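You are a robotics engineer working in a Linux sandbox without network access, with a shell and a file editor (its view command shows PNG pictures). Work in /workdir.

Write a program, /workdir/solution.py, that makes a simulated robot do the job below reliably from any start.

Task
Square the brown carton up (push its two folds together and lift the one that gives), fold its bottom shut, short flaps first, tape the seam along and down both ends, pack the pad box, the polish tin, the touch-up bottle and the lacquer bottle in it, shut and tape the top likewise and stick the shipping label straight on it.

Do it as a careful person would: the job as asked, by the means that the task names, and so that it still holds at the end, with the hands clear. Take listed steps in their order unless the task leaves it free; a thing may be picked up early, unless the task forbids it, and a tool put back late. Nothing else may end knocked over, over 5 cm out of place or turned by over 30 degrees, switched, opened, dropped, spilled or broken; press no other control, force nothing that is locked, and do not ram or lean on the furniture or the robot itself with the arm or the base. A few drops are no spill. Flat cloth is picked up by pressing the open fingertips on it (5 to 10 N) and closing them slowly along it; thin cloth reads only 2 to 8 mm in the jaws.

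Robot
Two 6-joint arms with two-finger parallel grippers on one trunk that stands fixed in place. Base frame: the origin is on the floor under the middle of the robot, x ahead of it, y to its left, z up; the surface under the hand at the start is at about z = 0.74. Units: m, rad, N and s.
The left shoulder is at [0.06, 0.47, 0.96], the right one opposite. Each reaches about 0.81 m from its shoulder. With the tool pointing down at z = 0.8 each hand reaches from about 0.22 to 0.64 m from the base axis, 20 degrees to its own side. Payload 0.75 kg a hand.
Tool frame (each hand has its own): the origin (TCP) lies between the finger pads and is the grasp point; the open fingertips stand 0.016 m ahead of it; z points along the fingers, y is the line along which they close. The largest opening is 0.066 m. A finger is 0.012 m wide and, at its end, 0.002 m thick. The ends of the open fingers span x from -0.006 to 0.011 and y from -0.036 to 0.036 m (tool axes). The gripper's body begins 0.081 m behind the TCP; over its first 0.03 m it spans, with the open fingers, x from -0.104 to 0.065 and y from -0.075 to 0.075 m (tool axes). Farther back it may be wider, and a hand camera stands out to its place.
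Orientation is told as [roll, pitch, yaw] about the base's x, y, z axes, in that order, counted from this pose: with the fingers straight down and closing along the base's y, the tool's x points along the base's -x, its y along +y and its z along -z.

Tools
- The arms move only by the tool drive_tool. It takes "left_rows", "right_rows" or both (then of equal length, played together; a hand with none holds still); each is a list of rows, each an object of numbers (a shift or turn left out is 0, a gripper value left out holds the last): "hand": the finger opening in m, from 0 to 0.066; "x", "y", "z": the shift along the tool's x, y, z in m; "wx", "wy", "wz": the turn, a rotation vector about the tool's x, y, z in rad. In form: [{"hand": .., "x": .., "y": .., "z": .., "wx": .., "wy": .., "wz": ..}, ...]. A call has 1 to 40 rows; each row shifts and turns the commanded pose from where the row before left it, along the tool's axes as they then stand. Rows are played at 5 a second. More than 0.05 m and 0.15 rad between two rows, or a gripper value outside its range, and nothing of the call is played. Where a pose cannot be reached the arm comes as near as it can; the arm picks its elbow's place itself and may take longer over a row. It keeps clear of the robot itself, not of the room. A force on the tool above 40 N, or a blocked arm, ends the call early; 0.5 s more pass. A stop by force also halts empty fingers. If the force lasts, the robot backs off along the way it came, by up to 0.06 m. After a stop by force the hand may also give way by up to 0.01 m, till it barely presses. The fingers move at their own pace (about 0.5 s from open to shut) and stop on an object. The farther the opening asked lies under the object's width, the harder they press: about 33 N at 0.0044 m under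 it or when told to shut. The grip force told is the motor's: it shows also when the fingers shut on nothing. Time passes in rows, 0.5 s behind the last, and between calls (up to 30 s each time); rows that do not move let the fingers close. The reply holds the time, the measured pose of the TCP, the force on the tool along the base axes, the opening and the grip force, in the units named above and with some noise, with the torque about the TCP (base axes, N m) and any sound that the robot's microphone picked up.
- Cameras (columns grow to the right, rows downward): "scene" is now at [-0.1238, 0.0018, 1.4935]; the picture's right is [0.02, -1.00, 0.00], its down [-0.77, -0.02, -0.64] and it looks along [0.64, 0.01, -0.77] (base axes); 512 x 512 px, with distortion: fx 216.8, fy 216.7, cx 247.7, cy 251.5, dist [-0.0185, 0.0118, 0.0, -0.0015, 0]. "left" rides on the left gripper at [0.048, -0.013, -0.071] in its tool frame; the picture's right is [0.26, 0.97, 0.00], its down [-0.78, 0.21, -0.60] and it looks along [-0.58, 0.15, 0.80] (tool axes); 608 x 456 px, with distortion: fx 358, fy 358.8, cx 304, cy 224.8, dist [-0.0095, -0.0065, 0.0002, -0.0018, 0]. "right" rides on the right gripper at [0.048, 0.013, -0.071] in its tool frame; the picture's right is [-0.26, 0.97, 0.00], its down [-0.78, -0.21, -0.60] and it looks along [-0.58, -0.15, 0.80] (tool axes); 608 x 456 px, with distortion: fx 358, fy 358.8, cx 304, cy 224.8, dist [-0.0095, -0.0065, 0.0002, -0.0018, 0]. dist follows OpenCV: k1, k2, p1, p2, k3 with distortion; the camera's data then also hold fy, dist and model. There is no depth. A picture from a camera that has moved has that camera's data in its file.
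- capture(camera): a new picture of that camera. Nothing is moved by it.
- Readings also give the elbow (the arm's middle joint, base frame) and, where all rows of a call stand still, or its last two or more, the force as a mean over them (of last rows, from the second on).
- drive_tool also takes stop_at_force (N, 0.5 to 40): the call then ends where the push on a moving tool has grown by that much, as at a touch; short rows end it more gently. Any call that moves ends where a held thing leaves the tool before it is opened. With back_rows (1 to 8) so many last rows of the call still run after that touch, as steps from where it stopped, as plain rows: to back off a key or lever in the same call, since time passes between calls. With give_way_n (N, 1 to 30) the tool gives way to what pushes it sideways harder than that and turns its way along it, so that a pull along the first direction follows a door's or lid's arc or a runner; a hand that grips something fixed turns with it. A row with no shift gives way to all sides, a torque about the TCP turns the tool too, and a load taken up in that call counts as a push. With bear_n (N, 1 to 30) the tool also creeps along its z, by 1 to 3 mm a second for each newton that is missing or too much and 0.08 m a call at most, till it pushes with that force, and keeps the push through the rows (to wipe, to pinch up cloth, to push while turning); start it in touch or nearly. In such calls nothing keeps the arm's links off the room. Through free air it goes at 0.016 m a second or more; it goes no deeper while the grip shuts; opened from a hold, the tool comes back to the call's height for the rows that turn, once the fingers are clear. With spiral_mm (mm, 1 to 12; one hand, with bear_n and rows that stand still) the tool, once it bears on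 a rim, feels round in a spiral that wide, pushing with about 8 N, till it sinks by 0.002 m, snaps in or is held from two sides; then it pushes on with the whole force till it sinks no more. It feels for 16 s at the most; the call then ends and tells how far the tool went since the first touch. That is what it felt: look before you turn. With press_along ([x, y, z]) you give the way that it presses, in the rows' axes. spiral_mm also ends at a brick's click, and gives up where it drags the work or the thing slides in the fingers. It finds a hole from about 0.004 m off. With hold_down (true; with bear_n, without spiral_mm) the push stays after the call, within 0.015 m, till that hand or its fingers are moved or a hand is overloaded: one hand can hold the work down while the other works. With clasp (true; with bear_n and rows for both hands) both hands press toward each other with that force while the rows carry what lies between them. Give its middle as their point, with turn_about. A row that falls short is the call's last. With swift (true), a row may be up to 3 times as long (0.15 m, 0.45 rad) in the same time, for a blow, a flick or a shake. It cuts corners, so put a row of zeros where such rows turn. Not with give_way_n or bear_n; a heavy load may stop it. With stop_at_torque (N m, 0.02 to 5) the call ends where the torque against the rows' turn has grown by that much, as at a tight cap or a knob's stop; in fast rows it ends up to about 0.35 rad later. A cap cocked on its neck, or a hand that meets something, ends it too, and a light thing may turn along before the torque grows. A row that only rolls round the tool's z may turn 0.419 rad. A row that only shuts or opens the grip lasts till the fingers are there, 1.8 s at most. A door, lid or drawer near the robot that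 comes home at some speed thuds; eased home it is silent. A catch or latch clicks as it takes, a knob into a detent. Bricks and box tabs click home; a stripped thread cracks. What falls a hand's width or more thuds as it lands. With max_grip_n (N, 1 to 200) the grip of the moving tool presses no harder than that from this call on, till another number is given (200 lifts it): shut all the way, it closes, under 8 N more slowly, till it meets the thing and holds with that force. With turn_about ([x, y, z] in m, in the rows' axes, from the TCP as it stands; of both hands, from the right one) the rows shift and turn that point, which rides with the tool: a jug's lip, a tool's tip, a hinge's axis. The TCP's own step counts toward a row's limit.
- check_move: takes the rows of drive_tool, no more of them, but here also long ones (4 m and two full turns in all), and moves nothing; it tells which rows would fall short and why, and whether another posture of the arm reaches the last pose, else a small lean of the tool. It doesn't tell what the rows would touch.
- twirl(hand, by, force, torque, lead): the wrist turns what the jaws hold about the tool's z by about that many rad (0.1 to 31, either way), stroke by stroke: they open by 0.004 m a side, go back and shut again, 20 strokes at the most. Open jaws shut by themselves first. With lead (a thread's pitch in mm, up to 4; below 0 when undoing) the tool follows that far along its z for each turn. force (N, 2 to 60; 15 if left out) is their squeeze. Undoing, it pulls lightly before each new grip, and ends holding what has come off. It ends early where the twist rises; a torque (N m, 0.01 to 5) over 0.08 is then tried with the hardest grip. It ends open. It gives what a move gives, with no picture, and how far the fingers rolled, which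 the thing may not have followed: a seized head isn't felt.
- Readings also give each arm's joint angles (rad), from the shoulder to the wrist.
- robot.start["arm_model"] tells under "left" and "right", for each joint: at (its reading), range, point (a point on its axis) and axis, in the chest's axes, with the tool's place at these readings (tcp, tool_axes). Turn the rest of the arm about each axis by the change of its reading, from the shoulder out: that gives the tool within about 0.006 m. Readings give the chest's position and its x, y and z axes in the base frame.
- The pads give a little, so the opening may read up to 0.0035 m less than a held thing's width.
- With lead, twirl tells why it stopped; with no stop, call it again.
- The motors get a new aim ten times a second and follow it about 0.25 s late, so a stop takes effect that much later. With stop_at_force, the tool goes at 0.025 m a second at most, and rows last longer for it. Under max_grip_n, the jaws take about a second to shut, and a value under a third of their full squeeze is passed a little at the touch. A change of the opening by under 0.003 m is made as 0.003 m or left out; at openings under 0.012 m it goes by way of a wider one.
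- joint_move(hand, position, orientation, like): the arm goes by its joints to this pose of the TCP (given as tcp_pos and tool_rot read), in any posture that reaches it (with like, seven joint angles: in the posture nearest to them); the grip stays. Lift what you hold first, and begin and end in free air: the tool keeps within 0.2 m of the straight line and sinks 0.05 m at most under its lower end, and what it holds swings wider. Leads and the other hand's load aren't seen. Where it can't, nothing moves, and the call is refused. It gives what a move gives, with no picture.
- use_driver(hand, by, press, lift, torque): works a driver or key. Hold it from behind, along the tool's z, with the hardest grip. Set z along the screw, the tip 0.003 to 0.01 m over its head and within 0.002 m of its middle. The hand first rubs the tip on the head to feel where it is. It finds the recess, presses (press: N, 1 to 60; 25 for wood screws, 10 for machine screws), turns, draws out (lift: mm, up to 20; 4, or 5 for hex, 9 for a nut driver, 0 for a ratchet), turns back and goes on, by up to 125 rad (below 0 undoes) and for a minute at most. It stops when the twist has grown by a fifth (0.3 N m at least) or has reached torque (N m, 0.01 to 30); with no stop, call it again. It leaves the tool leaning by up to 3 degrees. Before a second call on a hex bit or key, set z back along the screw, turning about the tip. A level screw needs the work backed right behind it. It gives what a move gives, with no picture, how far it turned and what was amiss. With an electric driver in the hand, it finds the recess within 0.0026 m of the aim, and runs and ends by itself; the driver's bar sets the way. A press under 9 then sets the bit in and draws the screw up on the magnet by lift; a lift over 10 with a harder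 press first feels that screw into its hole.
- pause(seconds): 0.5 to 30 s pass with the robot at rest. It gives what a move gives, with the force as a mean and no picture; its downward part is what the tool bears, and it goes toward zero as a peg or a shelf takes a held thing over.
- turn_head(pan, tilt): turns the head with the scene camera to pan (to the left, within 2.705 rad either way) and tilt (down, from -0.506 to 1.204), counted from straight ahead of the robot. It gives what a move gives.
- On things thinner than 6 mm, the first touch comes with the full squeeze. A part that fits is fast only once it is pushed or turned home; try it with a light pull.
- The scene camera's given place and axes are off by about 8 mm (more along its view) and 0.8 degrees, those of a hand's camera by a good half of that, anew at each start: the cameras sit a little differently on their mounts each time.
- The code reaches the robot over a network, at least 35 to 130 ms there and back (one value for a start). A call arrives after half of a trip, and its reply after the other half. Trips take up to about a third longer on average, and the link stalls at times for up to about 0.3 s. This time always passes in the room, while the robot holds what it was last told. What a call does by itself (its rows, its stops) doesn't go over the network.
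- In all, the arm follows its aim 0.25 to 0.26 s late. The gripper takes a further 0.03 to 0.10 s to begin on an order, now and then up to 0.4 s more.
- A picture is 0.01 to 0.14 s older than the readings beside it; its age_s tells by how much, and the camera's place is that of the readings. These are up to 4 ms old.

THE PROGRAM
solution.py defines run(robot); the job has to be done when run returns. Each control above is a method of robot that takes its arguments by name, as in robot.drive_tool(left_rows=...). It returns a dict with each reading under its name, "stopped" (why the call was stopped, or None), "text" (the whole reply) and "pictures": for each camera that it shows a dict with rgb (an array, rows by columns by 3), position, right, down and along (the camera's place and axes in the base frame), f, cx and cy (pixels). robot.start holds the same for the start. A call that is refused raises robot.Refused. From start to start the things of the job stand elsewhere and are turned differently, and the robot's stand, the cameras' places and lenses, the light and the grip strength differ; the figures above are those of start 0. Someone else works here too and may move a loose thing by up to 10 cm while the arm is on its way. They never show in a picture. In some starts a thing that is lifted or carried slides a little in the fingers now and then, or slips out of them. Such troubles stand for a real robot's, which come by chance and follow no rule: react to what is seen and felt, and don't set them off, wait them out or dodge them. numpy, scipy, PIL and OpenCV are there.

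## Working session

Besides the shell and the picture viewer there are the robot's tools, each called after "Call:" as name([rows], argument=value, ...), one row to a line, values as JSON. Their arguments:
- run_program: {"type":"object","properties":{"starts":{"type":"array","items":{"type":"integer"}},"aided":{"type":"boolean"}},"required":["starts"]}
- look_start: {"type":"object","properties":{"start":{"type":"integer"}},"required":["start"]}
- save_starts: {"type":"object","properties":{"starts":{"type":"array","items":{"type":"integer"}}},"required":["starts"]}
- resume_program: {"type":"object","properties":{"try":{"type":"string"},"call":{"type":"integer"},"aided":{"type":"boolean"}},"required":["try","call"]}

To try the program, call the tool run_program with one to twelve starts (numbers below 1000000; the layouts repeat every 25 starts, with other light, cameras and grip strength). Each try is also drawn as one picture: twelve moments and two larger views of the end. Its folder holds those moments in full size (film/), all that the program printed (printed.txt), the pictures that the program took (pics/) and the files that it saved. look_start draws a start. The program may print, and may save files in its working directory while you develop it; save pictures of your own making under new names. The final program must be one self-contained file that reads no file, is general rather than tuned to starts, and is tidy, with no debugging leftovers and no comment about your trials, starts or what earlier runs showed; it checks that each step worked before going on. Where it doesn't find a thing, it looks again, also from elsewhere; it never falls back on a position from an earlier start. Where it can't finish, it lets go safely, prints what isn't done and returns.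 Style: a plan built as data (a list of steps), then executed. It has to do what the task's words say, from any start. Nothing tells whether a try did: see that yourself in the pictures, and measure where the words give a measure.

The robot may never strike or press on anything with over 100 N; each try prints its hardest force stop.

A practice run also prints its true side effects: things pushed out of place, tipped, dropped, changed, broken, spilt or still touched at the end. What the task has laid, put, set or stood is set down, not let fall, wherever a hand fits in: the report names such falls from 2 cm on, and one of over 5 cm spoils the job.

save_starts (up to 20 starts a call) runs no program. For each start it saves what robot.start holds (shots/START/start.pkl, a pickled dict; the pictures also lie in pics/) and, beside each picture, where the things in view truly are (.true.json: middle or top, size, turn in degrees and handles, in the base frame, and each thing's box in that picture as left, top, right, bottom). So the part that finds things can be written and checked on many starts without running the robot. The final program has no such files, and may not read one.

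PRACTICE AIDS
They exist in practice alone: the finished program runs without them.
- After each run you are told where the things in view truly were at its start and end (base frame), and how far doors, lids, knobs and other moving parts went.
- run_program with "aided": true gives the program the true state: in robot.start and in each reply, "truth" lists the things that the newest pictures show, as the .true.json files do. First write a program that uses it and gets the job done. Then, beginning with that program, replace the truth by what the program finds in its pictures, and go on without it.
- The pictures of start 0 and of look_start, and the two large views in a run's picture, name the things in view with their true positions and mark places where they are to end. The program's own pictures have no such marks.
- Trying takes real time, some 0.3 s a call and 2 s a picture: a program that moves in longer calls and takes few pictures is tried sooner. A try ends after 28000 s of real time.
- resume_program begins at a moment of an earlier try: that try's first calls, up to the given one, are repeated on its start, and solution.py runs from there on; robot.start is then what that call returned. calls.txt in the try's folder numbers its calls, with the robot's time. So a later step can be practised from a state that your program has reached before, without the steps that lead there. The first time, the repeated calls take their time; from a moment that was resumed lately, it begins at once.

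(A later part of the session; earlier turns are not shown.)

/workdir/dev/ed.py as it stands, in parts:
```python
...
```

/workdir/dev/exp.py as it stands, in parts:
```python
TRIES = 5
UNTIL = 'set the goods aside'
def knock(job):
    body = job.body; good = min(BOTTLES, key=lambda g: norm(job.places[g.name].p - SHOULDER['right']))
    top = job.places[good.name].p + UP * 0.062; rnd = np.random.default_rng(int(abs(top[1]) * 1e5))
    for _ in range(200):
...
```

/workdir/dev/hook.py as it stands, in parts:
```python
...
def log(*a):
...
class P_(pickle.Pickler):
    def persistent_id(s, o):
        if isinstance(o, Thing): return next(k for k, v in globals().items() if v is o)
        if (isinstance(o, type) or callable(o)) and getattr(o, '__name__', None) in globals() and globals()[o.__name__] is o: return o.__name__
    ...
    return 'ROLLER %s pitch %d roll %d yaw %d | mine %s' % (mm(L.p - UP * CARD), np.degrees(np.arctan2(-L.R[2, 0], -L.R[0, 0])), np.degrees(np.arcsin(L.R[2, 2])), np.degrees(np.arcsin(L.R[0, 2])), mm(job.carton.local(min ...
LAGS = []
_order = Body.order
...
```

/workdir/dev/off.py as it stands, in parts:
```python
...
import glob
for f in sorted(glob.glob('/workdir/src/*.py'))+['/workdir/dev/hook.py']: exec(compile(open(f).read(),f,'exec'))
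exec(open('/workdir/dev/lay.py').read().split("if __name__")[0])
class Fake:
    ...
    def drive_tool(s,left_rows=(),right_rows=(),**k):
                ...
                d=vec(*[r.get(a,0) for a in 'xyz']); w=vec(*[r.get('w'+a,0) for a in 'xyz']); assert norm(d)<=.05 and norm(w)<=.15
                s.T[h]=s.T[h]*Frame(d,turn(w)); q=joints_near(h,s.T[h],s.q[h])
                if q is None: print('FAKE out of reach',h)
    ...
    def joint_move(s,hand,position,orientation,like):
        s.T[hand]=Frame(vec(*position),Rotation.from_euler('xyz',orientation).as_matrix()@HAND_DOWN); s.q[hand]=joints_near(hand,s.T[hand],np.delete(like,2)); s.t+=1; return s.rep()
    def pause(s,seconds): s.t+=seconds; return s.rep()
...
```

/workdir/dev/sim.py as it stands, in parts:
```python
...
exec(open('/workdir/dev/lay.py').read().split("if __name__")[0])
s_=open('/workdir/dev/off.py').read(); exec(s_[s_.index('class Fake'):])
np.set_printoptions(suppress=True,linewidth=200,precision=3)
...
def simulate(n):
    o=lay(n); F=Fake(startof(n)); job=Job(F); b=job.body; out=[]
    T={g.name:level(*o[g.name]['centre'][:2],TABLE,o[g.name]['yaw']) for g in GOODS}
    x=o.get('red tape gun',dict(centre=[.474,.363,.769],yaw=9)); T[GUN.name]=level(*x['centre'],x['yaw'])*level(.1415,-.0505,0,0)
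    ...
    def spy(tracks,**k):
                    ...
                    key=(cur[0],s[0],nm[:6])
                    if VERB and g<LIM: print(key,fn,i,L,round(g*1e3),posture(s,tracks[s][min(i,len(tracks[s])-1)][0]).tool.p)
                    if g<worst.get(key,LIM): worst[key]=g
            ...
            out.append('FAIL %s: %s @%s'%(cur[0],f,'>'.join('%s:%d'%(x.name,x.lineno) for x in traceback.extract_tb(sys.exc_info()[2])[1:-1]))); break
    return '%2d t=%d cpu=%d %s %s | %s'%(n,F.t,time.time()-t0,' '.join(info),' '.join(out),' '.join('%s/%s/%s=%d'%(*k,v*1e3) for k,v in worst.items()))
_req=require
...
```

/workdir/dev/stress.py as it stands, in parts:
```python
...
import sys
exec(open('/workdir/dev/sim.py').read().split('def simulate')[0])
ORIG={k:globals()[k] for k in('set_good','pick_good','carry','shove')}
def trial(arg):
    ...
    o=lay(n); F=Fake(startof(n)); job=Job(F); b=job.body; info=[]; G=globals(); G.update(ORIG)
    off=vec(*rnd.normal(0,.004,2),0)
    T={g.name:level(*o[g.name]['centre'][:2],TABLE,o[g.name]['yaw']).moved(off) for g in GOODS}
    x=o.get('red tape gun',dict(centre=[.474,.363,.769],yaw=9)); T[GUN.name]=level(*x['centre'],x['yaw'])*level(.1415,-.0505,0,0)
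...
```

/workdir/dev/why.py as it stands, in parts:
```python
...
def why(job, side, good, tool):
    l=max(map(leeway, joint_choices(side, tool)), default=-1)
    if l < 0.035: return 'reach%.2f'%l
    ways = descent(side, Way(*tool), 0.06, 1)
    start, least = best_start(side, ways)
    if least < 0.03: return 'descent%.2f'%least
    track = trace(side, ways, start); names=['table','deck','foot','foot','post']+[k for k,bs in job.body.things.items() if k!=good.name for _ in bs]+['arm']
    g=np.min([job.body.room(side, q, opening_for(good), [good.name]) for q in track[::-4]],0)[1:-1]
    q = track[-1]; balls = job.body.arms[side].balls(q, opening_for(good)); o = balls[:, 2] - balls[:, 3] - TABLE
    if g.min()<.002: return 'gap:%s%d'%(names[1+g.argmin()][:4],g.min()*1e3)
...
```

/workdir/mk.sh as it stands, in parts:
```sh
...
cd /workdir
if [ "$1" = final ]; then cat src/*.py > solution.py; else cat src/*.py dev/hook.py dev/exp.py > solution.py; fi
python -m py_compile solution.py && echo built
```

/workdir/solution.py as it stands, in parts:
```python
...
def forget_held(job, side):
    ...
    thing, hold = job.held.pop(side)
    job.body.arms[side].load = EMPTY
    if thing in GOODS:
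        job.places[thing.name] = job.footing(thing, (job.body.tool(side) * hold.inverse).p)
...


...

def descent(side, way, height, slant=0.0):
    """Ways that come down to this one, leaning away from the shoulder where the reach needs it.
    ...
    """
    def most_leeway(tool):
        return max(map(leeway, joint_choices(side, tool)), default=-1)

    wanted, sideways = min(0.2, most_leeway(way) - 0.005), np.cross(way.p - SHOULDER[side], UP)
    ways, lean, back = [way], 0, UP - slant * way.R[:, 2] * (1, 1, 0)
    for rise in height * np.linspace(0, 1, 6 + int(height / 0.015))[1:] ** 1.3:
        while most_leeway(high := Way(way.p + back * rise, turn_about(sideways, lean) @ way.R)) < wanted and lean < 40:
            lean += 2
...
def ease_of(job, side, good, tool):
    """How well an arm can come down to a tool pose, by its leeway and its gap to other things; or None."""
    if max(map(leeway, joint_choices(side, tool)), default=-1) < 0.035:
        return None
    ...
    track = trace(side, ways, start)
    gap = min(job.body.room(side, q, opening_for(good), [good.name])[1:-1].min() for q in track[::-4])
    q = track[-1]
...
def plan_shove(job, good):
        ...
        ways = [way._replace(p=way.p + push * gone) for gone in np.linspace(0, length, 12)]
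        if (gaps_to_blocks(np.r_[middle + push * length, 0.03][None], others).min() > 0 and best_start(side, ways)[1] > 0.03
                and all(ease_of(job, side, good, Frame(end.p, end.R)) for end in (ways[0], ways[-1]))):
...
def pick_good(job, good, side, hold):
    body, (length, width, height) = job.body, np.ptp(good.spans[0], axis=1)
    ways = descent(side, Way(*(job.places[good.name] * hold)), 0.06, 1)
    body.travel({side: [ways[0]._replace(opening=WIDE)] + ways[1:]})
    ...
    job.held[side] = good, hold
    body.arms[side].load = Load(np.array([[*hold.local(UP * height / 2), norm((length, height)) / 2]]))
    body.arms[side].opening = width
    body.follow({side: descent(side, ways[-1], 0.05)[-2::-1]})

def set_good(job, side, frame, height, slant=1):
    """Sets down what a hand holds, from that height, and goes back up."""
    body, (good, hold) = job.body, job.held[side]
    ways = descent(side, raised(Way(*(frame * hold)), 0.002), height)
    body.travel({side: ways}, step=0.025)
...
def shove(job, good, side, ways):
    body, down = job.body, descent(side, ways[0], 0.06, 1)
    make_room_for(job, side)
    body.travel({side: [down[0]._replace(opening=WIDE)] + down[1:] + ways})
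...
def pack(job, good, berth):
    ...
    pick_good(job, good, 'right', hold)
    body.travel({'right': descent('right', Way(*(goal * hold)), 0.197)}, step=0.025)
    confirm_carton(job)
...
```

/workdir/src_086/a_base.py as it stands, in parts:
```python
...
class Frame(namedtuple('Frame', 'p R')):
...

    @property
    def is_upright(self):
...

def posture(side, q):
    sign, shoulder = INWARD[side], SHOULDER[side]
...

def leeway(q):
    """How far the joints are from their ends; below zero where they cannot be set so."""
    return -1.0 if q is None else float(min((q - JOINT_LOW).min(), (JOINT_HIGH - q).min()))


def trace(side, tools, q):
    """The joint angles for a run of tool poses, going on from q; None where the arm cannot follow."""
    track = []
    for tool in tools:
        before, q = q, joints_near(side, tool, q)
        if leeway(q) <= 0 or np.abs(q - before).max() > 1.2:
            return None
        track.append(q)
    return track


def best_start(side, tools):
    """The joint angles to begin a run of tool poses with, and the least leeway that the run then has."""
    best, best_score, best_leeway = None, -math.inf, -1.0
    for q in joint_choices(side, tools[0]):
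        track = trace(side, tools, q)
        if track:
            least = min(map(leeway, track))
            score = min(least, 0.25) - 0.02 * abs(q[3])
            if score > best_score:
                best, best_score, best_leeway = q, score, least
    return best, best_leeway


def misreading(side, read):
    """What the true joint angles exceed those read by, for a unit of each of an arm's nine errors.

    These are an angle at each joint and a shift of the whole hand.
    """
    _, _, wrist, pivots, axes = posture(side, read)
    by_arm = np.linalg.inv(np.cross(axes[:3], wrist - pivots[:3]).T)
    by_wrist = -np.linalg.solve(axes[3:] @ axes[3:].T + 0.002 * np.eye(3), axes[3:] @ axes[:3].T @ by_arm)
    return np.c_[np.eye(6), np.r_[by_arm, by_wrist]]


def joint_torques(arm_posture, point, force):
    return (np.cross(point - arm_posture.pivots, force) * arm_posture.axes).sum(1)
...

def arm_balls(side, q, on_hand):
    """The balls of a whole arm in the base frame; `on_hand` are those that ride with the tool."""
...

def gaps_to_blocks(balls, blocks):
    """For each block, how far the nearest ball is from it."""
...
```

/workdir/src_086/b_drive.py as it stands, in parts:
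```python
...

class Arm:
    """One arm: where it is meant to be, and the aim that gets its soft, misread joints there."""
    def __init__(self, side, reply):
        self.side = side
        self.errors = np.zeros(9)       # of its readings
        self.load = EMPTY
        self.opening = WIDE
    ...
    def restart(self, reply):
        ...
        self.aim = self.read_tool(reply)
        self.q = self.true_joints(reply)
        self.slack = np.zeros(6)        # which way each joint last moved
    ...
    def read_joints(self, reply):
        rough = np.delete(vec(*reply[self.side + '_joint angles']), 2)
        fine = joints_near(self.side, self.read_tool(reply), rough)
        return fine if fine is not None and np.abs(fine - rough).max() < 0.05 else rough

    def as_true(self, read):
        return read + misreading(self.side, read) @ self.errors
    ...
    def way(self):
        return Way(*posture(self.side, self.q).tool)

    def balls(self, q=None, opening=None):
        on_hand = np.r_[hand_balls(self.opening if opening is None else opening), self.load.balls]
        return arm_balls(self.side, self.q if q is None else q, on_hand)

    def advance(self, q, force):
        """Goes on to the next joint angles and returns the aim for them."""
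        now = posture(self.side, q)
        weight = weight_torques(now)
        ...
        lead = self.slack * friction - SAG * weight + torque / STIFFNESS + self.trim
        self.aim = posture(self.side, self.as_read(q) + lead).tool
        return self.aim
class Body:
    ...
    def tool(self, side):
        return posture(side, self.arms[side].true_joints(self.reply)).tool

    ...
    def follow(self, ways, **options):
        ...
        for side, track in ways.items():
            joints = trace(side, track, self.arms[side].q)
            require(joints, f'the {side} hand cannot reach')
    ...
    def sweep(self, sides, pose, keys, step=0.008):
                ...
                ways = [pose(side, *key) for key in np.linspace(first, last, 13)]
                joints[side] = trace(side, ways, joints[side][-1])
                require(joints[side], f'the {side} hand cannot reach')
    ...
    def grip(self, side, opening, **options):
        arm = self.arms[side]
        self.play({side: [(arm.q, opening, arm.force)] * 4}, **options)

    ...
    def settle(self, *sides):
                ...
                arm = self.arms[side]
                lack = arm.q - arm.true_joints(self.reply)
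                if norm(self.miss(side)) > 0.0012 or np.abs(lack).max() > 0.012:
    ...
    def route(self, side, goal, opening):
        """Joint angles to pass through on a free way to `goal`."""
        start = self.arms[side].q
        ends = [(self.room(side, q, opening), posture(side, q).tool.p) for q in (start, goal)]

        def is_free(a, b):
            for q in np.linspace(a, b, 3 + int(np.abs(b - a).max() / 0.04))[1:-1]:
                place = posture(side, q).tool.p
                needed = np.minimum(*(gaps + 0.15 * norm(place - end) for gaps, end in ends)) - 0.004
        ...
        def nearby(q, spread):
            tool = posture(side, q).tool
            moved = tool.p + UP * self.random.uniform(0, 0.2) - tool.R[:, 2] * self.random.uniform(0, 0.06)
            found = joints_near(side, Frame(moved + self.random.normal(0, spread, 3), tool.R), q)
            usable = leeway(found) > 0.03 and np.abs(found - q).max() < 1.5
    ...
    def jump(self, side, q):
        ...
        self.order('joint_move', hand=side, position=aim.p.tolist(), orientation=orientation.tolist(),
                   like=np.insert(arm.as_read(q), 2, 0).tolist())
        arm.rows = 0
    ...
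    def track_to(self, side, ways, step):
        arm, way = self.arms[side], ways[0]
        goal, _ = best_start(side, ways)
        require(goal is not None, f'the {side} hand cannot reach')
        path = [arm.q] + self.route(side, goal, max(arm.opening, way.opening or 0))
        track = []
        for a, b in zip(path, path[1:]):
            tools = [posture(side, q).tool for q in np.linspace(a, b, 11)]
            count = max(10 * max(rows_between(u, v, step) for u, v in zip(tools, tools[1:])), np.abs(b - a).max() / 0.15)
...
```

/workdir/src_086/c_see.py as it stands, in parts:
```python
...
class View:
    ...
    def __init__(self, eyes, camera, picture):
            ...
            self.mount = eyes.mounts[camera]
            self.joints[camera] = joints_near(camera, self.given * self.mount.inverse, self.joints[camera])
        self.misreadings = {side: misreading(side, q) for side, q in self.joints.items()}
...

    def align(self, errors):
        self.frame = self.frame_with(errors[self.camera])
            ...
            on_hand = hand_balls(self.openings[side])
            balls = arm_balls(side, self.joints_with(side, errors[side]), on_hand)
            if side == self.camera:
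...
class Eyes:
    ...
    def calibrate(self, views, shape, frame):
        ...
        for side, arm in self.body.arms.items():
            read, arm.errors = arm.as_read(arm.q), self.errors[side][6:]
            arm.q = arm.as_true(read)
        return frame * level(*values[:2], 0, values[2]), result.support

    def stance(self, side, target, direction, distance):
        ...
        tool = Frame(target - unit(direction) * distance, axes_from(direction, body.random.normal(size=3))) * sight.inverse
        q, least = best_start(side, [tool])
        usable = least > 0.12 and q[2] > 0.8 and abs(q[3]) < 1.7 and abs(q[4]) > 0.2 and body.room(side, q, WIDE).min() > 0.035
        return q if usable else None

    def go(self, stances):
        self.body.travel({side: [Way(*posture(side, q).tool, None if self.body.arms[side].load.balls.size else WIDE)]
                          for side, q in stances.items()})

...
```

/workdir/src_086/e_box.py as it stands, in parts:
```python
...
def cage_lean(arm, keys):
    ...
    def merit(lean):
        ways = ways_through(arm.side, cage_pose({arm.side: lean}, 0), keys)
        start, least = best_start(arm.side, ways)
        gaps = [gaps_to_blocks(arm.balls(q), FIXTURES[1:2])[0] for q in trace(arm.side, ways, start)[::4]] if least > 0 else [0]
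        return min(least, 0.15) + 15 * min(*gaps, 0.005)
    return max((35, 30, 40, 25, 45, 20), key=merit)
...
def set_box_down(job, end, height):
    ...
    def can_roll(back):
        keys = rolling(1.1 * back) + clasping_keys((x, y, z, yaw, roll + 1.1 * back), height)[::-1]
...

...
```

```bash
cd /workdir && cat > /tmp/e1.py <<'EOF'
exec(open('dev/ed.py').read())
import re
A='src/a_base.py'
between(A,'def posture(side, q):','def joint_torques(','''def leeway(q):
    """How far the joints are from their ends; below zero where they cannot be set so."""
    return -1.0 if q is None else float(min((q - JOINT_LOW).min(), (JOINT_HIGH - q).min()))


class Linkage:
    """An arm's links. Joint angles are those that the motors read.

    Six of its nine errors are what the true angles exceed them by; the other three shift the whole arm.
    """

    def __init__(self, side, errors=np.zeros(9)):
        self.side, self.errors = side, errors

    def posture(self, q):
        sign, shoulder, q = INWARD[self.side], SHOULDER[self.side] + self.errors[6:], q + self.errors[:6]
        base = rot_z(sign * q[0])
        elbow = shoulder + base @ rot_y(q[1] + ELBOW_OFFSET)[:, 2] * UPPER_ARM
        forearm = base @ rot_y(q[1] + q[2]) @ rot_z(sign * q[3])
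        wrist = elbow + forearm[:, 2] * FOREARM
        R = forearm @ rot_y(q[4]) @ rot_z(sign * q[5])
        axes = np.array([sign * UP, base[:, 1], base[:, 1], sign * forearm[:, 2], forearm[:, 1], sign * R[:, 2]])
        pivots = np.array([shoulder, shoulder, elbow, wrist, wrist, wrist])
        return Posture(Frame(wrist + R[:, 2] * HAND, R), elbow, wrist, pivots, axes)

    def choices(self, tool):
        """The joint angles that put the tool there: with the wrist bent either way, or none if it is too far."""
        sign, reach = INWARD[self.side], tool.p - tool.R[:, 2] * HAND - SHOULDER[self.side] - self.errors[6:]
        bend = (reach @ reach - UPPER_ARM ** 2 - FOREARM ** 2) / (2 * UPPER_ARM * FOREARM)
        if abs(bend) > 1:
            return []
        bend = math.acos(bend)
        swing = math.atan2(reach[1], reach[0])
        slope = math.atan2(math.hypot(*reach[:2]), reach[2])
        slope -= math.atan2(FOREARM * math.sin(bend), UPPER_ARM + FOREARM * math.cos(bend))
        M = (rot_z(swing) @ rot_y(slope + bend)).T @ tool.R
        arm = sign * swing, slope - ELBOW_OFFSET, bend + ELBOW_OFFSET
        return [vec(*arm, sign * math.atan2(way * M[1, 2], way * M[0, 2]), way * math.acos(np.clip(M[2, 2], -1, 1)),
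                    sign * math.atan2(way * M[2, 1], -way * M[2, 0])) - self.errors[:6] for way in (1, -1)]

    def most_leeway(self, tool):
        return max(map(leeway, self.choices(tool)), default=-1)

    def joints_near(self, tool, q):
        return min(self.choices(tool), key=lambda choice: np.abs(choice - q).max(), default=None)

    def trace(self, tools, q):
        """The joint angles for a run of tool poses, going on from q; None where the arm cannot follow."""
        track = []
        for tool in tools:
            before, q = q, self.joints_near(tool, q)
            if leeway(q) <= 0 or np.abs(q - before).max() > 1.2:
                return None
            track.append(q)
        return track

    def best_track(self, tools):
        """The joint angles that suit a run of tool poses best, and their least leeway."""
        def merit(option):
            track, least = option
            return min(least, 0.25) - 0.02 * abs(track[0][3])

        tracks = filter(None, (self.trace(tools, q) for q in self.choices(tools[0])))
        return max(((track, min(map(leeway, track))) for track in tracks), key=merit, default=(None, -1.0))


AS_DRAWN = {side: Linkage(side) for side in SIDES}      # what the robot's own readings and aims go by


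''')
between(A,'def arm_balls(','def gaps_to_blocks','''def arm_balls(arm_posture, on_hand):
    """The balls of a whole arm in the base frame; `on_hand` are those that ride with the tool."""
    tool, elbow, wrist, pivots, _ = arm_posture
    shares = np.linspace(0.16, 1, 6)[:, None]
    links = np.r_[wrist + (elbow - wrist) * shares, elbow + (pivots[0] - elbow) * shares[:3]]
    return np.r_[np.c_[tool.place(on_hand[:, :3]), on_hand[:, 3]], np.c_[links, np.full(len(links), 0.045)]]


''')
B='src/b_drive.py'
sub(B,'class Arm:','class Arm(Linkage):')
sub(B,'''        self.side = side
        self.errors = np.zeros(9)       # of its readings
''','''        super().__init__(side)
''')
sub(B,'self.q = self.true_joints(reply)','self.q = self.read_joints(reply)')
sub(B,'fine = joints_near(self.side, self.read_tool(reply), rough)','fine = AS_DRAWN[self.side].joints_near(self.read_tool(reply), rough)')
between(B,'    def as_true(self, read):','    @property','')
sub(B,'return Way(*posture(self.side, self.q).tool)','return Way(*self.posture(self.q).tool)')
sub(B,'return arm_balls(self.side, self.q if q is None else q, on_hand)','return arm_balls(self.posture(self.q if q is None else q), on_hand)')
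sub(B,'now = posture(self.side, q)','now = self.posture(q)')
sub(B,'self.aim = posture(self.side, self.as_read(q) + lead).tool','self.aim = AS_DRAWN[self.side].posture(q + lead).tool')
sub(B,'''        return posture(side, self.arms[side].true_joints(self.reply)).tool''','''        arm = self.arms[side]
        return arm.posture(arm.read_joints(self.reply)).tool''')
sub(B,'joints = trace(side, track, self.arms[side].q)','joints = self.arms[side].trace(track, self.arms[side].q)')
sub(B,'joints[side] = trace(side, ways, joints[side][-1])','joints[side] = self.arms[side].trace(ways, joints[side][-1])')
sub(B,'arm.q - arm.true_joints(self.reply)','arm.q - arm.read_joints(self.reply)')
sub(B,'''        start = self.arms[side].q
        ends = [(self.room(side, q, opening), posture(side, q).tool.p) for q in (start, goal)]''','''        arm, start = self.arms[side], self.arms[side].q
        ends = [(self.room(side, q, opening), arm.posture(q).tool.p) for q in (start, goal)]''')
sub(B,'place = posture(side, q).tool.p','place = arm.posture(q).tool.p')
sub(B,'tool = posture(side, q).tool\n','tool = arm.posture(q).tool\n')
sub(B,'found = joints_near(side, Frame(','found = arm.joints_near(Frame(')
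sub(B,'np.insert(arm.as_read(q), 2, 0)','np.insert(q, 2, 0)')
sub(B,'''        goal, _ = best_start(side, ways)
        require(goal is not None, f'the {side} hand cannot reach')
        path = [arm.q] + self.route(side, goal, max(arm.opening, way.opening or 0))''','''        ahead, _ = arm.best_track(ways)
        require(ahead, f'the {side} hand cannot reach')
        path = [arm.q] + self.route(side, ahead[0], max(arm.opening, way.opening or 0))''')
sub(B,'tools = [posture(side, q).tool for q','tools = [arm.posture(q).tool for q')
C='src/c_see.py'
between(C,"            self.joints[camera] = joints_near(","    def align(",'''            self.joints[camera] = AS_DRAWN[camera].joints_near(self.given * self.mount.inverse, self.joints[camera])
        self.read_colours(picture['rgb'])
        self.align(eyes.errors)

    def posture_with(self, side, errors):
        return Linkage(side, errors[6:]).posture(self.joints[side])

    def frame_with(self, errors):
        """The camera's place, given its mount's six errors and, on a hand, the arm's nine."""
        if self.camera not in SIDES:
            return nudged(self.given, errors)
        return nudged(self.posture_with(self.camera, errors).tool * self.mount, errors[:6])

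''')
sub(C,'arm_balls(side, self.joints_with(side, errors[side]), on_hand)','arm_balls(self.posture_with(side, errors[side]), on_hand)')
sub(C,'''            read, arm.errors = arm.as_read(arm.q), self.errors[side][6:]
            arm.q = arm.as_true(read)
''','''            arm.errors = self.errors[side][6:]
''')
sub(C,'''        q, least = best_start(side, [tool])
        usable = least > 0.12 and q[2] > 0.8 and abs(q[3]) < 1.7 and abs(q[4]) > 0.2 and body.room(side, q, WIDE).min() > 0.035
        return q if usable else None
''','''        track, least = body.arms[side].best_track([tool])
        if least < 0.12:
            return None
        q, = track
        return q if q[2] > 0.8 and abs(q[3]) < 1.7 and abs(q[4]) > 0.2 and body.room(side, q, WIDE).min() > 0.035 else None
''')
sub(C,'''        self.body.travel({side: [Way(*posture(side, q).tool, None if self.body.arms[side].load.balls.size else WIDE)]
                          for side, q in stances.items()})''','''        arms = self.body.arms
        self.body.travel({side: [Way(*arms[side].posture(q).tool, WIDE if arms[side].load is EMPTY else None)]
                          for side, q in stances.items()})''')
E='src/e_box.py'
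sub(E,'''        ways = ways_through(arm.side, cage_pose({arm.side: lean}, 0), keys)
        start, least = best_start(arm.side, ways)
        gaps = [gaps_to_blocks(arm.balls(q), FIXTURES[1:2])[0] for q in trace(arm.side, ways, start)[::4]] if least > 0 else [0]
''','''        track, least = arm.best_track(ways_through(arm.side, cage_pose({arm.side: lean}, 0), keys))
        gaps = [gaps_to_blocks(arm.balls(q), FIXTURES[1:2])[0] for q in track[::4]] if track else [0]
''')
sub(E,'all(trace(side, ways_through(side, clasp_way, keys), arm.q)','all(arm.trace(ways_through(side, clasp_way, keys), arm.q)')
G='src/g_goods.py'
sub(G,'def descent(side, way,','def descent(arm, way,')
sub(G,'''    def most_leeway(tool):
        return max(map(leeway, joint_choices(side, tool)), default=-1)

    wanted, sideways = min(0.2, most_leeway(way) - 0.005), np.cross(way.p - SHOULDER[side], UP)''','''    wanted, sideways = min(0.2, arm.most_leeway(way) - 0.005), np.cross(way.p - SHOULDER[arm.side], UP)''')
sub(G,'while most_leeway(high','while arm.most_leeway(high')
between(G,'    if max(map(leeway, joint_choices(side, tool)), default=-1) < 0.035:','    gap = min(job.body.room','''    arm = job.body.arms[side]
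    if arm.most_leeway(tool) < 0.035:
        return None
    track, least = arm.best_track(descent(arm, Way(*tool), 0.06, 1))
    if least < 0.03:
        return None
''')
sub(G,'balls = job.body.arms[side].balls(q, opening_for(good))','balls = arm.balls(q, opening_for(good))')
sub(G,'best_start(side, ways)[1] > 0.03','body.arms[side].best_track(ways)[1] > 0.03')
sub(G,'''    body, (length, width, height) = job.body, np.ptp(good.spans[0], axis=1)
''','''    body, arm, (length, width, height) = job.body, job.body.arms[side], np.ptp(good.spans[0], axis=1)
''')
sub(G,'''    body.arms[side].load = Load(np.array([[*hold.local(UP * height / 2), norm((length, height)) / 2]]))
    body.arms[side].opening = width
''','''    arm.load, arm.opening = Load(np.array([[*hold.local(UP * height / 2), norm((length, height)) / 2]])), width
''')
sub(G,'''    body, (good, hold) = job.body, job.held[side]
''','''    body, arm, (good, hold) = job.body, job.body.arms[side], job.held[side]
''')
sub(G,'    body.arms[side].load = EMPTY\n','    arm.load = EMPTY\n')
sub(G,'    body, down = job.body, descent(side, ways[0], 0.06, 1)\n','    body, arm = job.body, job.body.arms[side]\n    down = descent(arm, ways[0], 0.06, 1)\n')
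sub(G,'descent(side, ','descent(arm, ',0)
sub(G,"descent('right', Way","descent(body.arms['right'], Way")
H='src/h_label.py'
between(H,"        ways = ways_through('left', pinch_pose(label, skew)","            return pitch, skew","""        ways = ways_through('left', pinch_pose(label, skew), sum(peeling_keys(pitch), []))
        track, least = job.body.arms['left'].best_track(ways)
        if least > 0.08 and all(job.body.room('left', q, 0.03, [LABEL.name]).min() > 0.008 for q in track[::6]):
""")
# dev
between('dev/hook.py','LAGS = []',None,'')
sub('dev/sim.py','posture(s,tracks[s]','b.arms[s].posture(tracks[s]')
sub('dev/off.py','q=joints_near(h,s.T[h],s.q[h])','q=AS_DRAWN[h].joints_near(s.T[h],s.q[h])')
sub('dev/off.py','joints_near(hand,s.T[hand],','AS_DRAWN[hand].joints_near(s.T[hand],')
sub('dev/why.py','l=max(map(leeway, joint_choices(side, tool)), default=-1)','arm=job.body.arms[side]; l=arm.most_leeway(tool)')
sub('dev/why.py','descent(side,','descent(arm,')
sub('dev/why.py','start, least = best_start(side, ways)','track, least = arm.best_track(ways)')
sub('dev/why.py','track = trace(side, ways, start); ','')
open('dev/exp.py','w').write('''TRIES = 5
_shove = shove
def shove(job, good, side, ways):
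    log('   SHOVE', good.name, side, mm(ways[0].p), mm(ways[-1].p), 'lean %d' % np.degrees(np.arccos(-ways[0].R[2, 2]))); _shove(job, good, side, ways)
''')
EOF
python /tmp/e1.py && grep -n "best_start\|joint_choices\|as_read\|as_true\|true_joints\|misreading\| posture(\|(posture(\|\[posture(\| trace(" src/*.py dev/hook.py; ./mk.sh; python -m pyflakes solution.py 2>&1 | head
```

```text
src/a_base.py:187:    def posture(self, q):
src/a_base.py:219:    def trace(self, tools, q):
built
python3.13: No module named pyflakes
```

```bash
cd /workdir && python - <<'EOF'
exec(open('dev/ed.py').read())
sub('dev/hook.py',"        if isinstance(o, Thing): return","        if o is EMPTY: return 'EMPTY'\n        if isinstance(o, Thing): return")
EOF
cat > /tmp/errs.py <<'EOF'
exec(open('/workdir/dev/vo.py').read())
import importlib
class Dummy: pass
L=[]
for run in (84,85,86):
    for d in sorted(glob.glob('/workdir/runs/%03d_start*'%run)):
        st=int(d.split('start')[1])
        try: job,_=state(run,st)
        except Exception as e: print(d,e); continue
        for s in SIDES: L.append(job.body.arms[s].errors)
L=np.array(L); print(L.shape); print(L.mean(0)); print(L.std(0)); print(np.abs(L).max(0))
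np.save('/workdir/dev/errs.npy',L)
EOF
export OMP_NUM_THREADS=1 OPENBLAS_NUM_THREADS=1; python /tmp/errs.py; time python dev/sim.py 1 7 10 17
```

```text
(64, 9)
[-0.0005 -0.0009  0.0019  0.003  -0.0041 -0.0059  0.0009  0.0021 -0.0004]
[0.0158 0.0045 0.0048 0.0473 0.0227 0.0421 0.0059 0.0046 0.0012]
[0.046  0.0182 0.0128 0.1741 0.0511 0.1054 0.0161 0.012  0.0034]
 1 t=1423 cpu=14 pol:r9 tou:r9 lac:r9 pad:r54 pinch25/0  | 6fold_short/l/arm=3 6fold_short/r/arm=3 8tape_seam/r/arm=3 15fold_short/l/arm=3 15fold_short/r/arm=3 17tape_seam/r/arm=3 18stick_labe/l/label=1
 7 t=1451 cpu=15 pol:r9 tou:r9 pad:r18 lac:l29 lac:r9 pinch25/0  | 6fold_short/l/arm=3 6fold_short/r/arm=3 8tape_seam/r/arm=3 15fold_short/l/arm=3 15fold_short/r/arm=3 17tape_seam/r/arm=3 18stick_labe/l/label=1
10 t=1458 cpu=15 pad:r7 tou:r9 lac:r9 pol:l19 pol:r9 pinch25/0  | 2set_goods_/l/label=3 6fold_short/l/arm=3 6fold_short/r/arm=3 8tape_seam/r/arm=3 15fold_short/l/arm=3 15fold_short/r/arm=3 17tape_seam/r/arm=3 18stick_labe/l/label=1
17 t=1478 cpu=15 pol:r9 tou:r9 pad:l30 pad:r0 lac:l9 lac:r9 pinch25/0  | 6fold_short/l/arm=3 6fold_short/r/arm=3 8tape_seam/r/arm=3 15fold_short/l/arm=3 15fold_short/r/arm=3 17tape_seam/r/arm=3 18stick_labe/l/label=1
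real	0m30.814s
user	1m0.054s
sys	0m0.148s
```

```bash
cd /workdir && python - <<'EOF'
exec(open('dev/ed.py').read())
sub('dev/stress.py',"    off=vec(*rnd.normal(0,.004,2),0)\n","""    off=vec(*rnd.normal(0,.004,2),0); E=np.load('/workdir/dev/errs.npy')
    for a in b.arms.values(): a.errors=np.r_[E[rnd.integers(len(E))][:6],off+rnd.normal(0,1,3)*(.003,.003,.001)]
""")
sub('dev/sim.py',"    o=lay(n); F=Fake(startof(n)); job=Job(F); b=job.body; out=[]\n","""    seed,n=n,n%25; o=lay(n); F=Fake(startof(n)); job=Job(F); b=job.body; out=[]
    if seed>=25:
        rnd=np.random.default_rng(seed); E=np.load('/workdir/dev/errs.npy'); k=2*rnd.integers(len(E)//2)
        for i,a in enumerate(b.arms.values()): a.errors=E[k+i]
""")
sub('dev/sim.py',"%(n,F.t,time.time()-t0","%(seed,F.t,time.time()-t0")
sub('dev/sim.py',"for k,v in worst.items()))","for k,v in worst.items() if not (k[2]=='arm' and v>.0015 or k[0].startswith('18') and k[2]=='label')))")
EOF
export OMP_NUM_THREADS=1 OPENBLAS_NUM_THREADS=1; time python dev/stress.py plain "[1+25*k for k in range(24)]"; python - <<'EOF'
exec(open('/workdir/dev/lay.py').read().split("if __name__")[0])
import numpy as np
o=lay(1)
for k,v in o.items():
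    if 'carton' not in k or k=='brown carton': print(k,v.get('centre'),v.get('yaw'))
EOF
```

```text
  1 cpu=3 pol:r9 tou:r9 lac:r9 pad:r54 P P P P 
 26 cpu=3 pol:r9 tou:r9 lac:r9 pad:r54 P P P P 
 51 cpu=3 pol:r9 tou:r9 lac:r9 pad:r48 P P P P 
 76 cpu=3 pol:r9 tou:r9 lac:r9 pad:r48 P P P P 
101 cpu=2 pol:r9 tou:r9 lac:r9 pad:r54 P P P P 
126 cpu=3 pol:r9 tou:r9 lac:r9 pad:r54 P P P P 
151 cpu=3 pol:r9 tou:r9 lac:r9 pad:r54 P P P P 
176 cpu=3 pol:r9 tou:r9 lac:r9 pad:r54 P P P P 
201 cpu=3 pol:r9 tou:r9 lac:r9 pad:r54 P P P P 
226 cpu=2 pol:r9 tou:r9 lac:r9 pad:r54 P P P P 
251 cpu=3 pol:r9 tou:r9 lac:r9 pad:r54 P P P P 
276 cpu=3 pol:r9 tou:r9 lac:r9 pad:r54 P P P P 
301 cpu=3 pol:r9 tou:r9 lac:r9 pad:r54 P P P P 
326 cpu=3 pol:r9 tou:r9 lac:r9 pad:r48 P P P P 
351 cpu=3 pol:r9 tou:r9 lac:r9 pad:r54 P P P P 
376 cpu=3 pol:r9 tou:r9 lac:r9 pad:r48 P P P P 
401 cpu=3 pol:r9 tou:r9 lac:r9 pad:r54 P P P P 
426 cpu=3 pol:r9 tou:r9 lac:r9 pad:r48 P P P P 
451 cpu=2 pol:r9 tou:r9 lac:r9 pad:r54 P P P P 
476 cpu=3 pol:r9 tou:r9 lac:r9 pad:r48 P P P P 
501 cpu=3 pol:r9 tou:r9 lac:r9 pad:r48 P P P P 
526 cpu=3 pol:r9 tou:r9 lac:r9 pad:r54 P P P P 
551 cpu=3 pol:r9 tou:r9 lac:r9 pad:r54 P P P P 
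576 cpu=3 pol:r9 tou:r9 lac:r9 pad:r48 P P P P 
brown carton [0.363, 0.145, 0.742] -90.0
pad box [0.604, 0.056, 0.754] 46.0
polish tin [0.437, -0.235, 0.753] 12.0
touch-up bottle [0.598, -0.302, 0.777] -30.0
lacquer bottle [0.612, -0.198, 0.777] -174.0
shipping label [0.576, 0.24, 0.815] -90.0
red tape gun [0.406, 0.384, 0.769] 2.0
real	0m47.152s
user	1m14.448s
sys	0m0.347s
```

```bash
cd /workdir && export OMP_NUM_THREADS=1 OPENBLAS_NUM_THREADS=1; time python dev/sim.py $(seq 25 74) 2>&1 | cut -c1-230
```

```text
25 t=1425 cpu=17 tou:r9 pol:r9 pad:r19 lac:r39 pinch25/0  | 
26 t=1426 cpu=15 pol:r9 tou:r9 lac:r9 pad:r54 pinch25/0  | 
27 t=1419 cpu=14 pol:r9 lac:r19 pad:r19 tou:r39 pinch25/0  | 
28 t=1529 cpu=15 pol:r29 tou:l19 tou:r29 pad:l12 pad:r29 lac:l39 lac:r29 pinch25/0  | 2set_goods_/l/label=2
29 t=1445 cpu=16 pol:r9 lac:r9 tou:r19 pad:l42 pad:r19 pinch25/0  | 
30 t=1456 cpu=15 lac:r9 pol:r9 pad:r39 tou:l9 tou:r9 pinch25/0  | 
31 t=1433 cpu=16 pol:r9 tou:r9 lac:r9 pad:r30 pinch25/0  | 
32 t=1468 cpu=15 pol:r9 tou:r9 pad:r15 lac:l29 lac:r9 pinch25/0  | 
33 t=1443 cpu=14 pad:r39 tou:r9 pol:r29 lac:l39 lac:r9 pinch25/0  | 
34 t=1409 cpu=14 pad:r0 lac:r9 pol:r9 tou:r9 pinch25/0  | 9turn_box_o/l/tape g=2
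35 t=1434 cpu=15 pad:r7 tou:r9 lac:r9 pol:l19 pol:r9 pinch25/0  | 2set_goods_/l/label=3
36 t=1418 cpu=14 tou:r9 lac:r9 pol:r19 pad:r30 pinch25/0  | 9turn_box_o/l/tape g=2
37 t=1399 cpu=17 pol:r9 lac:r9 tou:r9 pad:r9 pinch25/0  | 
38 t=1455 cpu=14 pad:r0 pol:r9 lac:r19 tou:l9 tou:r29 pinch25/0  | 
39 t=1413 cpu=14 lac:r9 pad:r0 tou:r9 pol:r19 pinch25/0  | 9turn_box_o/l/tape g=2
40 t=1423 cpu=14 lac:r9 pol:r19 pad:r29 tou:r39 pinch25/0  | 
41 t=1467 cpu=14 pad:r0 tou:r29 lac:r39 pol:l39 pol:r19 pinch25/0  | 2set_goods_/l/label=3
42 t=1445 cpu=14 pol:r9 tou:r9 lac:r50 pad:l39 pad:r0 pinch25/0  | 
43 t=1409 cpu=14 pad:r0 tou:r9 lac:r9 pol:r9 pinch32/-12  | 
44 t=1438 cpu=14 pol:r9 pad:r19 lac:r19 tou:l9 tou:r9 pinch25/0  | 
45 t=1408 cpu=14 pol:r9 lac:r9 pad:r9 tou:r29 pinch25/0  | 
46 t=1452 cpu=15 pad:r0 pol:r9 tou:r9 lac:l29 lac:r19 pinch25/0  | 
47 t=1400 cpu=14 tou:r9 pad:r0 lac:r19 pol:r29 pinch25/0  | 9turn_box_o/l/tape g=2
48 t=1429 cpu=14 tou:r9 pad:r0 lac:r9 pol:r48 pinch25/0  | 
49 t=1432 cpu=14 pad:r0 tou:r9 lac:r9 pol:r54 pinch25/0  | 
50 t=1424 cpu=13 tou:r9 pol:r9 pad:r19 lac:r39 pinch25/0  | 
51 t=1404 cpu=13 pol:r9 tou:r9 lac:r9 pad:r54 pinch25/0  | 
52 t=1415 cpu=13 pol:r9 lac:r9 pad:r9 tou:r29 pinch25/0  | 
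53 t=1518 cpu=14 pol:r29 tou:l29 tou:r19 pad:l12 pad:r29 lac:l39 lac:r19 pinch25/0  | 2set_goods_/l/label=2
54 t=1434 cpu=14 pol:r9 lac:r9 tou:r19 pad:l48 pad:r19 pinch25/0  | 
55 t=1453 cpu=14 lac:r9 pol:r9 pad:r29 tou:l9 tou:r9 pinch25/0  | 
56 t=1033 cpu=12 pol:r9 tou:r9 lac:r9 pad:r30 FAIL 15fold_short: the left hand cannot reach @fold_short_flaps:209>bend_flaps:172>approach_carton:295>approach:314>travel:300>track_to:274>require:60 | 
57 t=1470 cpu=16 pol:r9 tou:r9 pad:r15 lac:l29 lac:r9 pinch25/0  | 
58 t=1457 cpu=14 pad:r39 tou:r9 pol:r29 lac:l48 lac:r9 pinch25/0  | 
59 t=1406 cpu=13 pad:r0 lac:r9 pol:r9 tou:r19 pinch25/0  | 9turn_box_o/l/tape g=2
60 t=1452 cpu=14 pad:r7 tou:r9 lac:r9 pol:l19 pol:r9 pinch25/0  | 2set_goods_/l/label=3
61 t=1402 cpu=14 tou:r9 lac:r9 pol:r19 pad:r33 pinch25/0  | 9turn_box_o/l/tape g=2
62 t=1405 cpu=14 pol:r9 lac:r9 tou:r9 pad:r19 pinch25/0  | 
63 t=1472 cpu=16 pad:r0 pol:r9 lac:r19 tou:l9 tou:r19 pinch25/0  | 
64 t=1397 cpu=14 lac:r9 pad:r0 tou:r9 pol:r19 pinch25/0  | 9turn_box_o/l/tape g=2
65 t=1423 cpu=14 lac:r9 pol:r19 pad:r19 tou:r29 pinch25/0  | 
66 t=1449 cpu=14 pad:r0 tou:r19 lac:r29 pol:l29 pol:r9 pinch25/0  | 
67 t=1481 cpu=15 pol:r9 tou:r9 pad:l33 pad:r0 lac:l9 lac:r9 pinch25/0  | 
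68 t=1385 cpu=14 pad:r0 tou:r9 lac:r9 pol:r9 pinch32/-12  | 
69 t=1437 cpu=14 pol:r9 pad:r19 lac:r9 tou:l9 tou:r9 pinch25/0  | 
70 t=1416 cpu=14 pol:r9 lac:r9 pad:r9 tou:r19 pinch25/0  | 
71 t=1419 cpu=14 pad:r0 pol:r9 tou:r9 lac:r48 pinch25/0  | 
72 t=1402 cpu=16 tou:r9 pad:r0 lac:r19 pol:r19 pinch25/0  | 9turn_box_o/l/tape g=2
73 t=1450 cpu=15 tou:r9 pad:r0 lac:r9 pol:l19 pol:r9 pinch25/0  | 
74 t=1446 cpu=15 pad:r0 tou:r9 lac:r9 pol:l19 pol:r9 pinch25/0  | 
real	6m14.680s
user	12m21.445s
sys	0m0.:00s
```

```bash
cd /workdir && cat > /tmp/r1.py <<'EOF'
import sys
sys.argv=['x']
src=open('/workdir/dev/sim.py').read().split("if __name__=='__main__':")[0]; exec(src)
_bf=bend_flaps
def bend_flaps(job,pose,near,bend,seconds,away):
    keys=near+bend+away
    for s,arm in job.body.arms.items():
        ways=ways_through(s,pose,keys); worst=min(range(len(ways)),key=lambda i:arm.most_leeway(ways[i])); w=ways[worst]
        print(sys._getframe(1).f_code.co_name,s,job.carton.p,round(job.carton.yaw),'key',keys[worst//13],'least %.3f'%arm.most_leeway(w),arm.choices(w)[:1],'d=%.3f'%norm(w.p-w.R[:,2]*HAND-SHOULDER[s]-arm.errors[6:]))
    if job.lower and job.flaps[0]<10 and 'short' in sys._getframe(1).f_code.co_name: print([a.errors for a in job.body.arms.values()])
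    _bf(job,pose,near,bend,seconds,away)
print(simulate(56))
EOF
export OMP_NUM_THREADS=1 OPENBLAS_NUM_THREADS=1; python /tmp/r1.py
```

```text
flare_long_flaps left [0.345 0.015 0.911] 41 key (np.float64(-39.45), np.float64(0.049246875), np.float64(0.0010687499999999996), np.float64(2.6437500000000003)) least 1.032 [array([ 1.153, -0.018,  2.075, -0.444,  0.474,  0.589])] d=0.356
flare_long_flaps right [0.345 0.015 0.911] 41 key (np.float64(0.0), 0.1, 0.02, 0) least 0.532 [array([ 0.713,  0.669,  0.832,  0.637,  1.637, -1.572])] d=0.576
fold_short_flaps left [0.345 0.015 0.911] 41 key (0, 0.09, 0.02, 0) least 0.130 [array([ 0.61 ,  0.877,  0.43 ,  0.574,  1.945, -0.048])] d=0.602
fold_short_flaps right [0.345 0.015 0.911] 41 key (45, 0.058, 0, 2) least 0.896 [array([ 1.144,  0.325,  1.67 , -0.371,  0.688, -0.979])] d=0.451
fold_short_flaps left [0.345 0.015 0.911] 41 key (60, 0.047, 0.02, 0) least 0.328 [array([0.697, 0.768, 0.628, 0.293, 1.802, 1.479])] d=0.591
fold_short_flaps right [0.345 0.015 0.911] 41 key (120, 0.047, 0.002, 1) least 0.285 [array([ 1.102,  0.444,  1.456, -0.118,  1.063, -2.769])] d=0.491
fold_long_flaps left [0.345 0.015 0.911] 41 key (30, 0.045, 0, 7) least 1.000 [array([ 1.113,  0.222,  1.942, -0.763,  0.27 ,  0.877])] d=0.388
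fold_long_flaps right [0.345 0.015 0.911] 41 key (np.float64(-28.0), 0.095, 0.02, 0) least 0.487 [array([ 0.692,  0.676,  0.787,  0.206,  1.693, -1.616])] d=0.580
flare_long_flaps left [ 0.35  -0.032  0.842] 42 key (np.float64(0.0), 0.1, 0.02, 0) least 0.869 [array([ 1.162,  0.352,  1.754, -0.517,  0.439,  0.684])] d=0.430
flare_long_flaps right [ 0.35  -0.032  0.842] 42 key (np.float64(-76.5), np.float64(0.038172413793103446), np.float64(0.0), np.float64(5.456896551724138)) least 0.538 [array([ 0.532,  0.684,  1.25 ,  0.629,  1.415, -1.993])] d=0.525
fold_short_flaps left [ 0.35  -0.032  0.842] 42 key (0, 0.09, 0.02, 0) least -1.000 [] d=0.606
fold_short_flaps right [ 0.35  -0.032  0.842] 42 key (45, 0.058, 0, 2) least 0.893 [array([ 1.075,  0.328,  1.935, -0.473,  0.412, -0.912])] d=0.393
[array([-0.023, -0.   ,  0.008,  0.059, -0.013, -0.021, -0.003,  0.008,  0.002]), array([-0.   , -0.006, -0.008,  0.028,  0.   ,  0.05 , -0.   ,  0.004, -0.002])]
56 t=1033 cpu=13 pol:r9 tou:r9 lac:r9 pad:r30 FAIL 15fold_short: the left hand cannot reach @fold_short_flaps:209>bend_flaps:11>bend_flaps:172>approach_carton:295>approach:314>travel:300>track_to:274>require:60 | 
```

```bash
cd /workdir && cat > dev/margins.py <<'EOF'
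# least margins (reach in mm, other joints in rad) of all swept moves
import sys
args=[int(a) for a in sys.argv[1:]]
src=open('/workdir/dev/sim.py').read().split("if __name__=='__main__':")[0]; exec(src)
DMAX=math.sqrt(UPPER_ARM**2+FOREARM**2+2*UPPER_ARM*FOREARM*math.cos(JOINT_LOW[2]-ELBOW_OFFSET))
M={}
_follow=Body.follow
def follow(self,ways,**k):
    f=sys._getframe(1); names=[]
    while f and f.f_code.co_name!='simulate': names.append(f.f_code.co_name); f=f.f_back
    names=[n for n in names if n not in('sweep','glide','shift','roll','press','bend_flaps','tg','pg','sg','ca')]
    job=f.f_locals['job']
    for s,tr in ways.items():
        arm=self.arms[s]; qs=np.array(arm.trace(tr,arm.q) or [arm.q])
        d=max(norm(w.p-w.R[:,2]*HAND-SHOULDER[s]-arm.errors[6:]) for w in tr); lw=np.minimum(qs-JOINT_LOW,JOINT_HIGH-qs).min(0); lw[2]=9
        key=(names[0]+'<'+names[-1][:12],job.lower,s); o=M.get(key,(9,9,0,9))
        M[key]=(min(o[0],DMAX-d),min(o[1],lw.min()),lw.argmin() if lw.min()<o[1] else o[2],min(o[3],np.abs(qs[:,4]).min()))
    _follow(self,ways,**k)
Body.follow=follow
def one(n): r=simulate(n); return n,dict(M),r
if __name__=='__main__':
    from multiprocessing import Pool
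    A={}
    with Pool(2,maxtasksperchild=1) as p:
        for n,m,r in p.imap(one,args or range(25)):
            if 'FAIL' in r: print(r)
            for k,v in m.items(): A.setdefault(k,[]).append((n,)+v)
    for k,L in A.items():
        a=min(L,key=lambda x:x[1]); b=min(L,key=lambda x:x[2]); c=min(L,key=lambda x:x[4])
        if a[1]<.035 or b[2]<.25 or c[4]<.2: print('%-45s %2d %-5s reach %3dmm (L%d, med %d)  leeway %.2f j%d (L%d, med %.2f) bend %.2f (L%d)'%(*k,a[1]*1e3,a[0],np.median([x[1] for x in L])*1e3,b[2],b[3],b[0],np.median([x[2] for x in L]),c[4],c[0]))
EOF
export OMP_NUM_THREADS=1 OPENBLAS_NUM_THREADS=1; time python dev/margins.py
```

```text
pick_good<set_goods_as                         0 right reach   1mm (L3, med 15)  leeway 0.04 j1 (L7, med 0.09) bend 0.14 (L21)
set_good<set_goods_as                          0 right reach  98mm (L10, med 117)  leeway 0.45 j1 (L10, med 0.47) bend 0.03 (L5)
drag_carton<square_carto                       0 left  reach  38mm (L9, med 70)  leeway 0.20 j1 (L9, med 0.32) bend 0.26 (L7)
drag_carton<square_carto                       0 right reach  29mm (L3, med 118)  leeway 0.16 j1 (L3, med 0.48) bend 0.33 (L7)
slide_box<flare_long_f                         0 right reach  19mm (L0, med 19)  leeway 0.33 j1 (L0, med 0.33) bend 0.70 (L0)
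flare_long_flaps<flare_long_f                  0 right reach  29mm (L0, med 29)  leeway 0.53 j1 (L0, med 0.53) bend 1.52 (L0)
fold_short_flaps<fold_short_f                  0 left  reach  11mm (L0, med 11)  leeway 0.33 j4 (L0, med 0.33) bend 1.36 (L0)
fold_long_flaps<fold_long_fl                   0 right reach  26mm (L0, med 26)  leeway 0.50 j1 (L0, med 0.50) bend 1.39 (L0)
take_gun<tape_seam                             0 left  reach 166mm (L0, med 207)  leeway 0.06 j5 (L2, med 0.35) bend 0.29 (L16)
lay_tape<tape_seam                             0 left  reach  25mm (L0, med 25)  leeway 0.60 j1 (L12, med 0.60) bend 0.98 (L10)
put_gun_back<tape_seam                         0 left  reach 185mm (L0, med 228)  leeway 0.07 j5 (L2, med 0.36) bend 0.30 (L16)
slide_box<turn_box_ove                         0 right reach  18mm (L0, med 18)  leeway 0.33 j1 (L0, med 0.33) bend 0.76 (L0)
set_box_down<turn_box_ove                     90 left  reach 204mm (L9, med 229)  leeway 0.20 j5 (L0, med 0.20) bend 1.12 (L9)
set_box_down<turn_box_ove                     90 right reach 263mm (L0, med 263)  leeway 0.10 j5 (L9, med 0.13) bend 1.31 (L0)
slide_box<flare_long_f                        90 left  reach 177mm (L9, med 212)  leeway 0.71 j1 (L9, med 0.80) bend 0.10 (L0)
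set_good<pack                                 90 right reach   7mm (L0, med 7)  leeway 0.34 j1 (L0, med 0.34) bend 0.57 (L6)
fold_short_flaps<fold_short_f                 90 left  reach   7mm (L6, med 27)  leeway 0.26 j1 (L6, med 0.40) bend 1.23 (L0)
fold_long_flaps<fold_long_fl                  90 left  reach 148mm (L6, med 178)  leeway 0.77 j1 (L6, med 0.84) bend 0.18 (L0)
take_gun<tape_seam                            90 left  reach 166mm (L0, med 207)  leeway 0.06 j5 (L2, med 0.35) bend 0.29 (L16)
lay_tape<tape_seam                            90 left  reach  15mm (L6, med 46)  leeway 0.47 j1 (L18, med 0.51) bend 0.77 (L9)
put_gun_back<tape_seam                        90 left  reach 185mm (L0, med 228)  leeway 0.07 j5 (L2, med 0.36) bend 0.30 (L16)
slide_box<stick_label                         90 left  reach 110mm (L6, med 181)  leeway 0.53 j1 (L6, med 0.72) bend 0.13 (L1)
peel_label<stick_label                        90 left  reach  56mm (L18, med 193)  leeway 0.24 j1 (L18, med 0.54) bend 0.54 (L15)
lay_label<stick_label                         90 left  reach  14mm (L18, med 110)  leeway 0.26 j1 (L18, med 0.55) bend 0.59 (L6)
pick_good<set_goods_as                         0 left  reach   2mm (L3, med 21)  leeway 0.04 j1 (L4, med 0.13) bend 0.52 (L3)
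set_good<set_goods_as                          0 left  reach  49mm (L24, med 86)  leeway 0.26 j1 (L4, med 0.50) bend 0.05 (L8)
real	3m23.867s
user	6m30.490s
sys	0m0.572s
```

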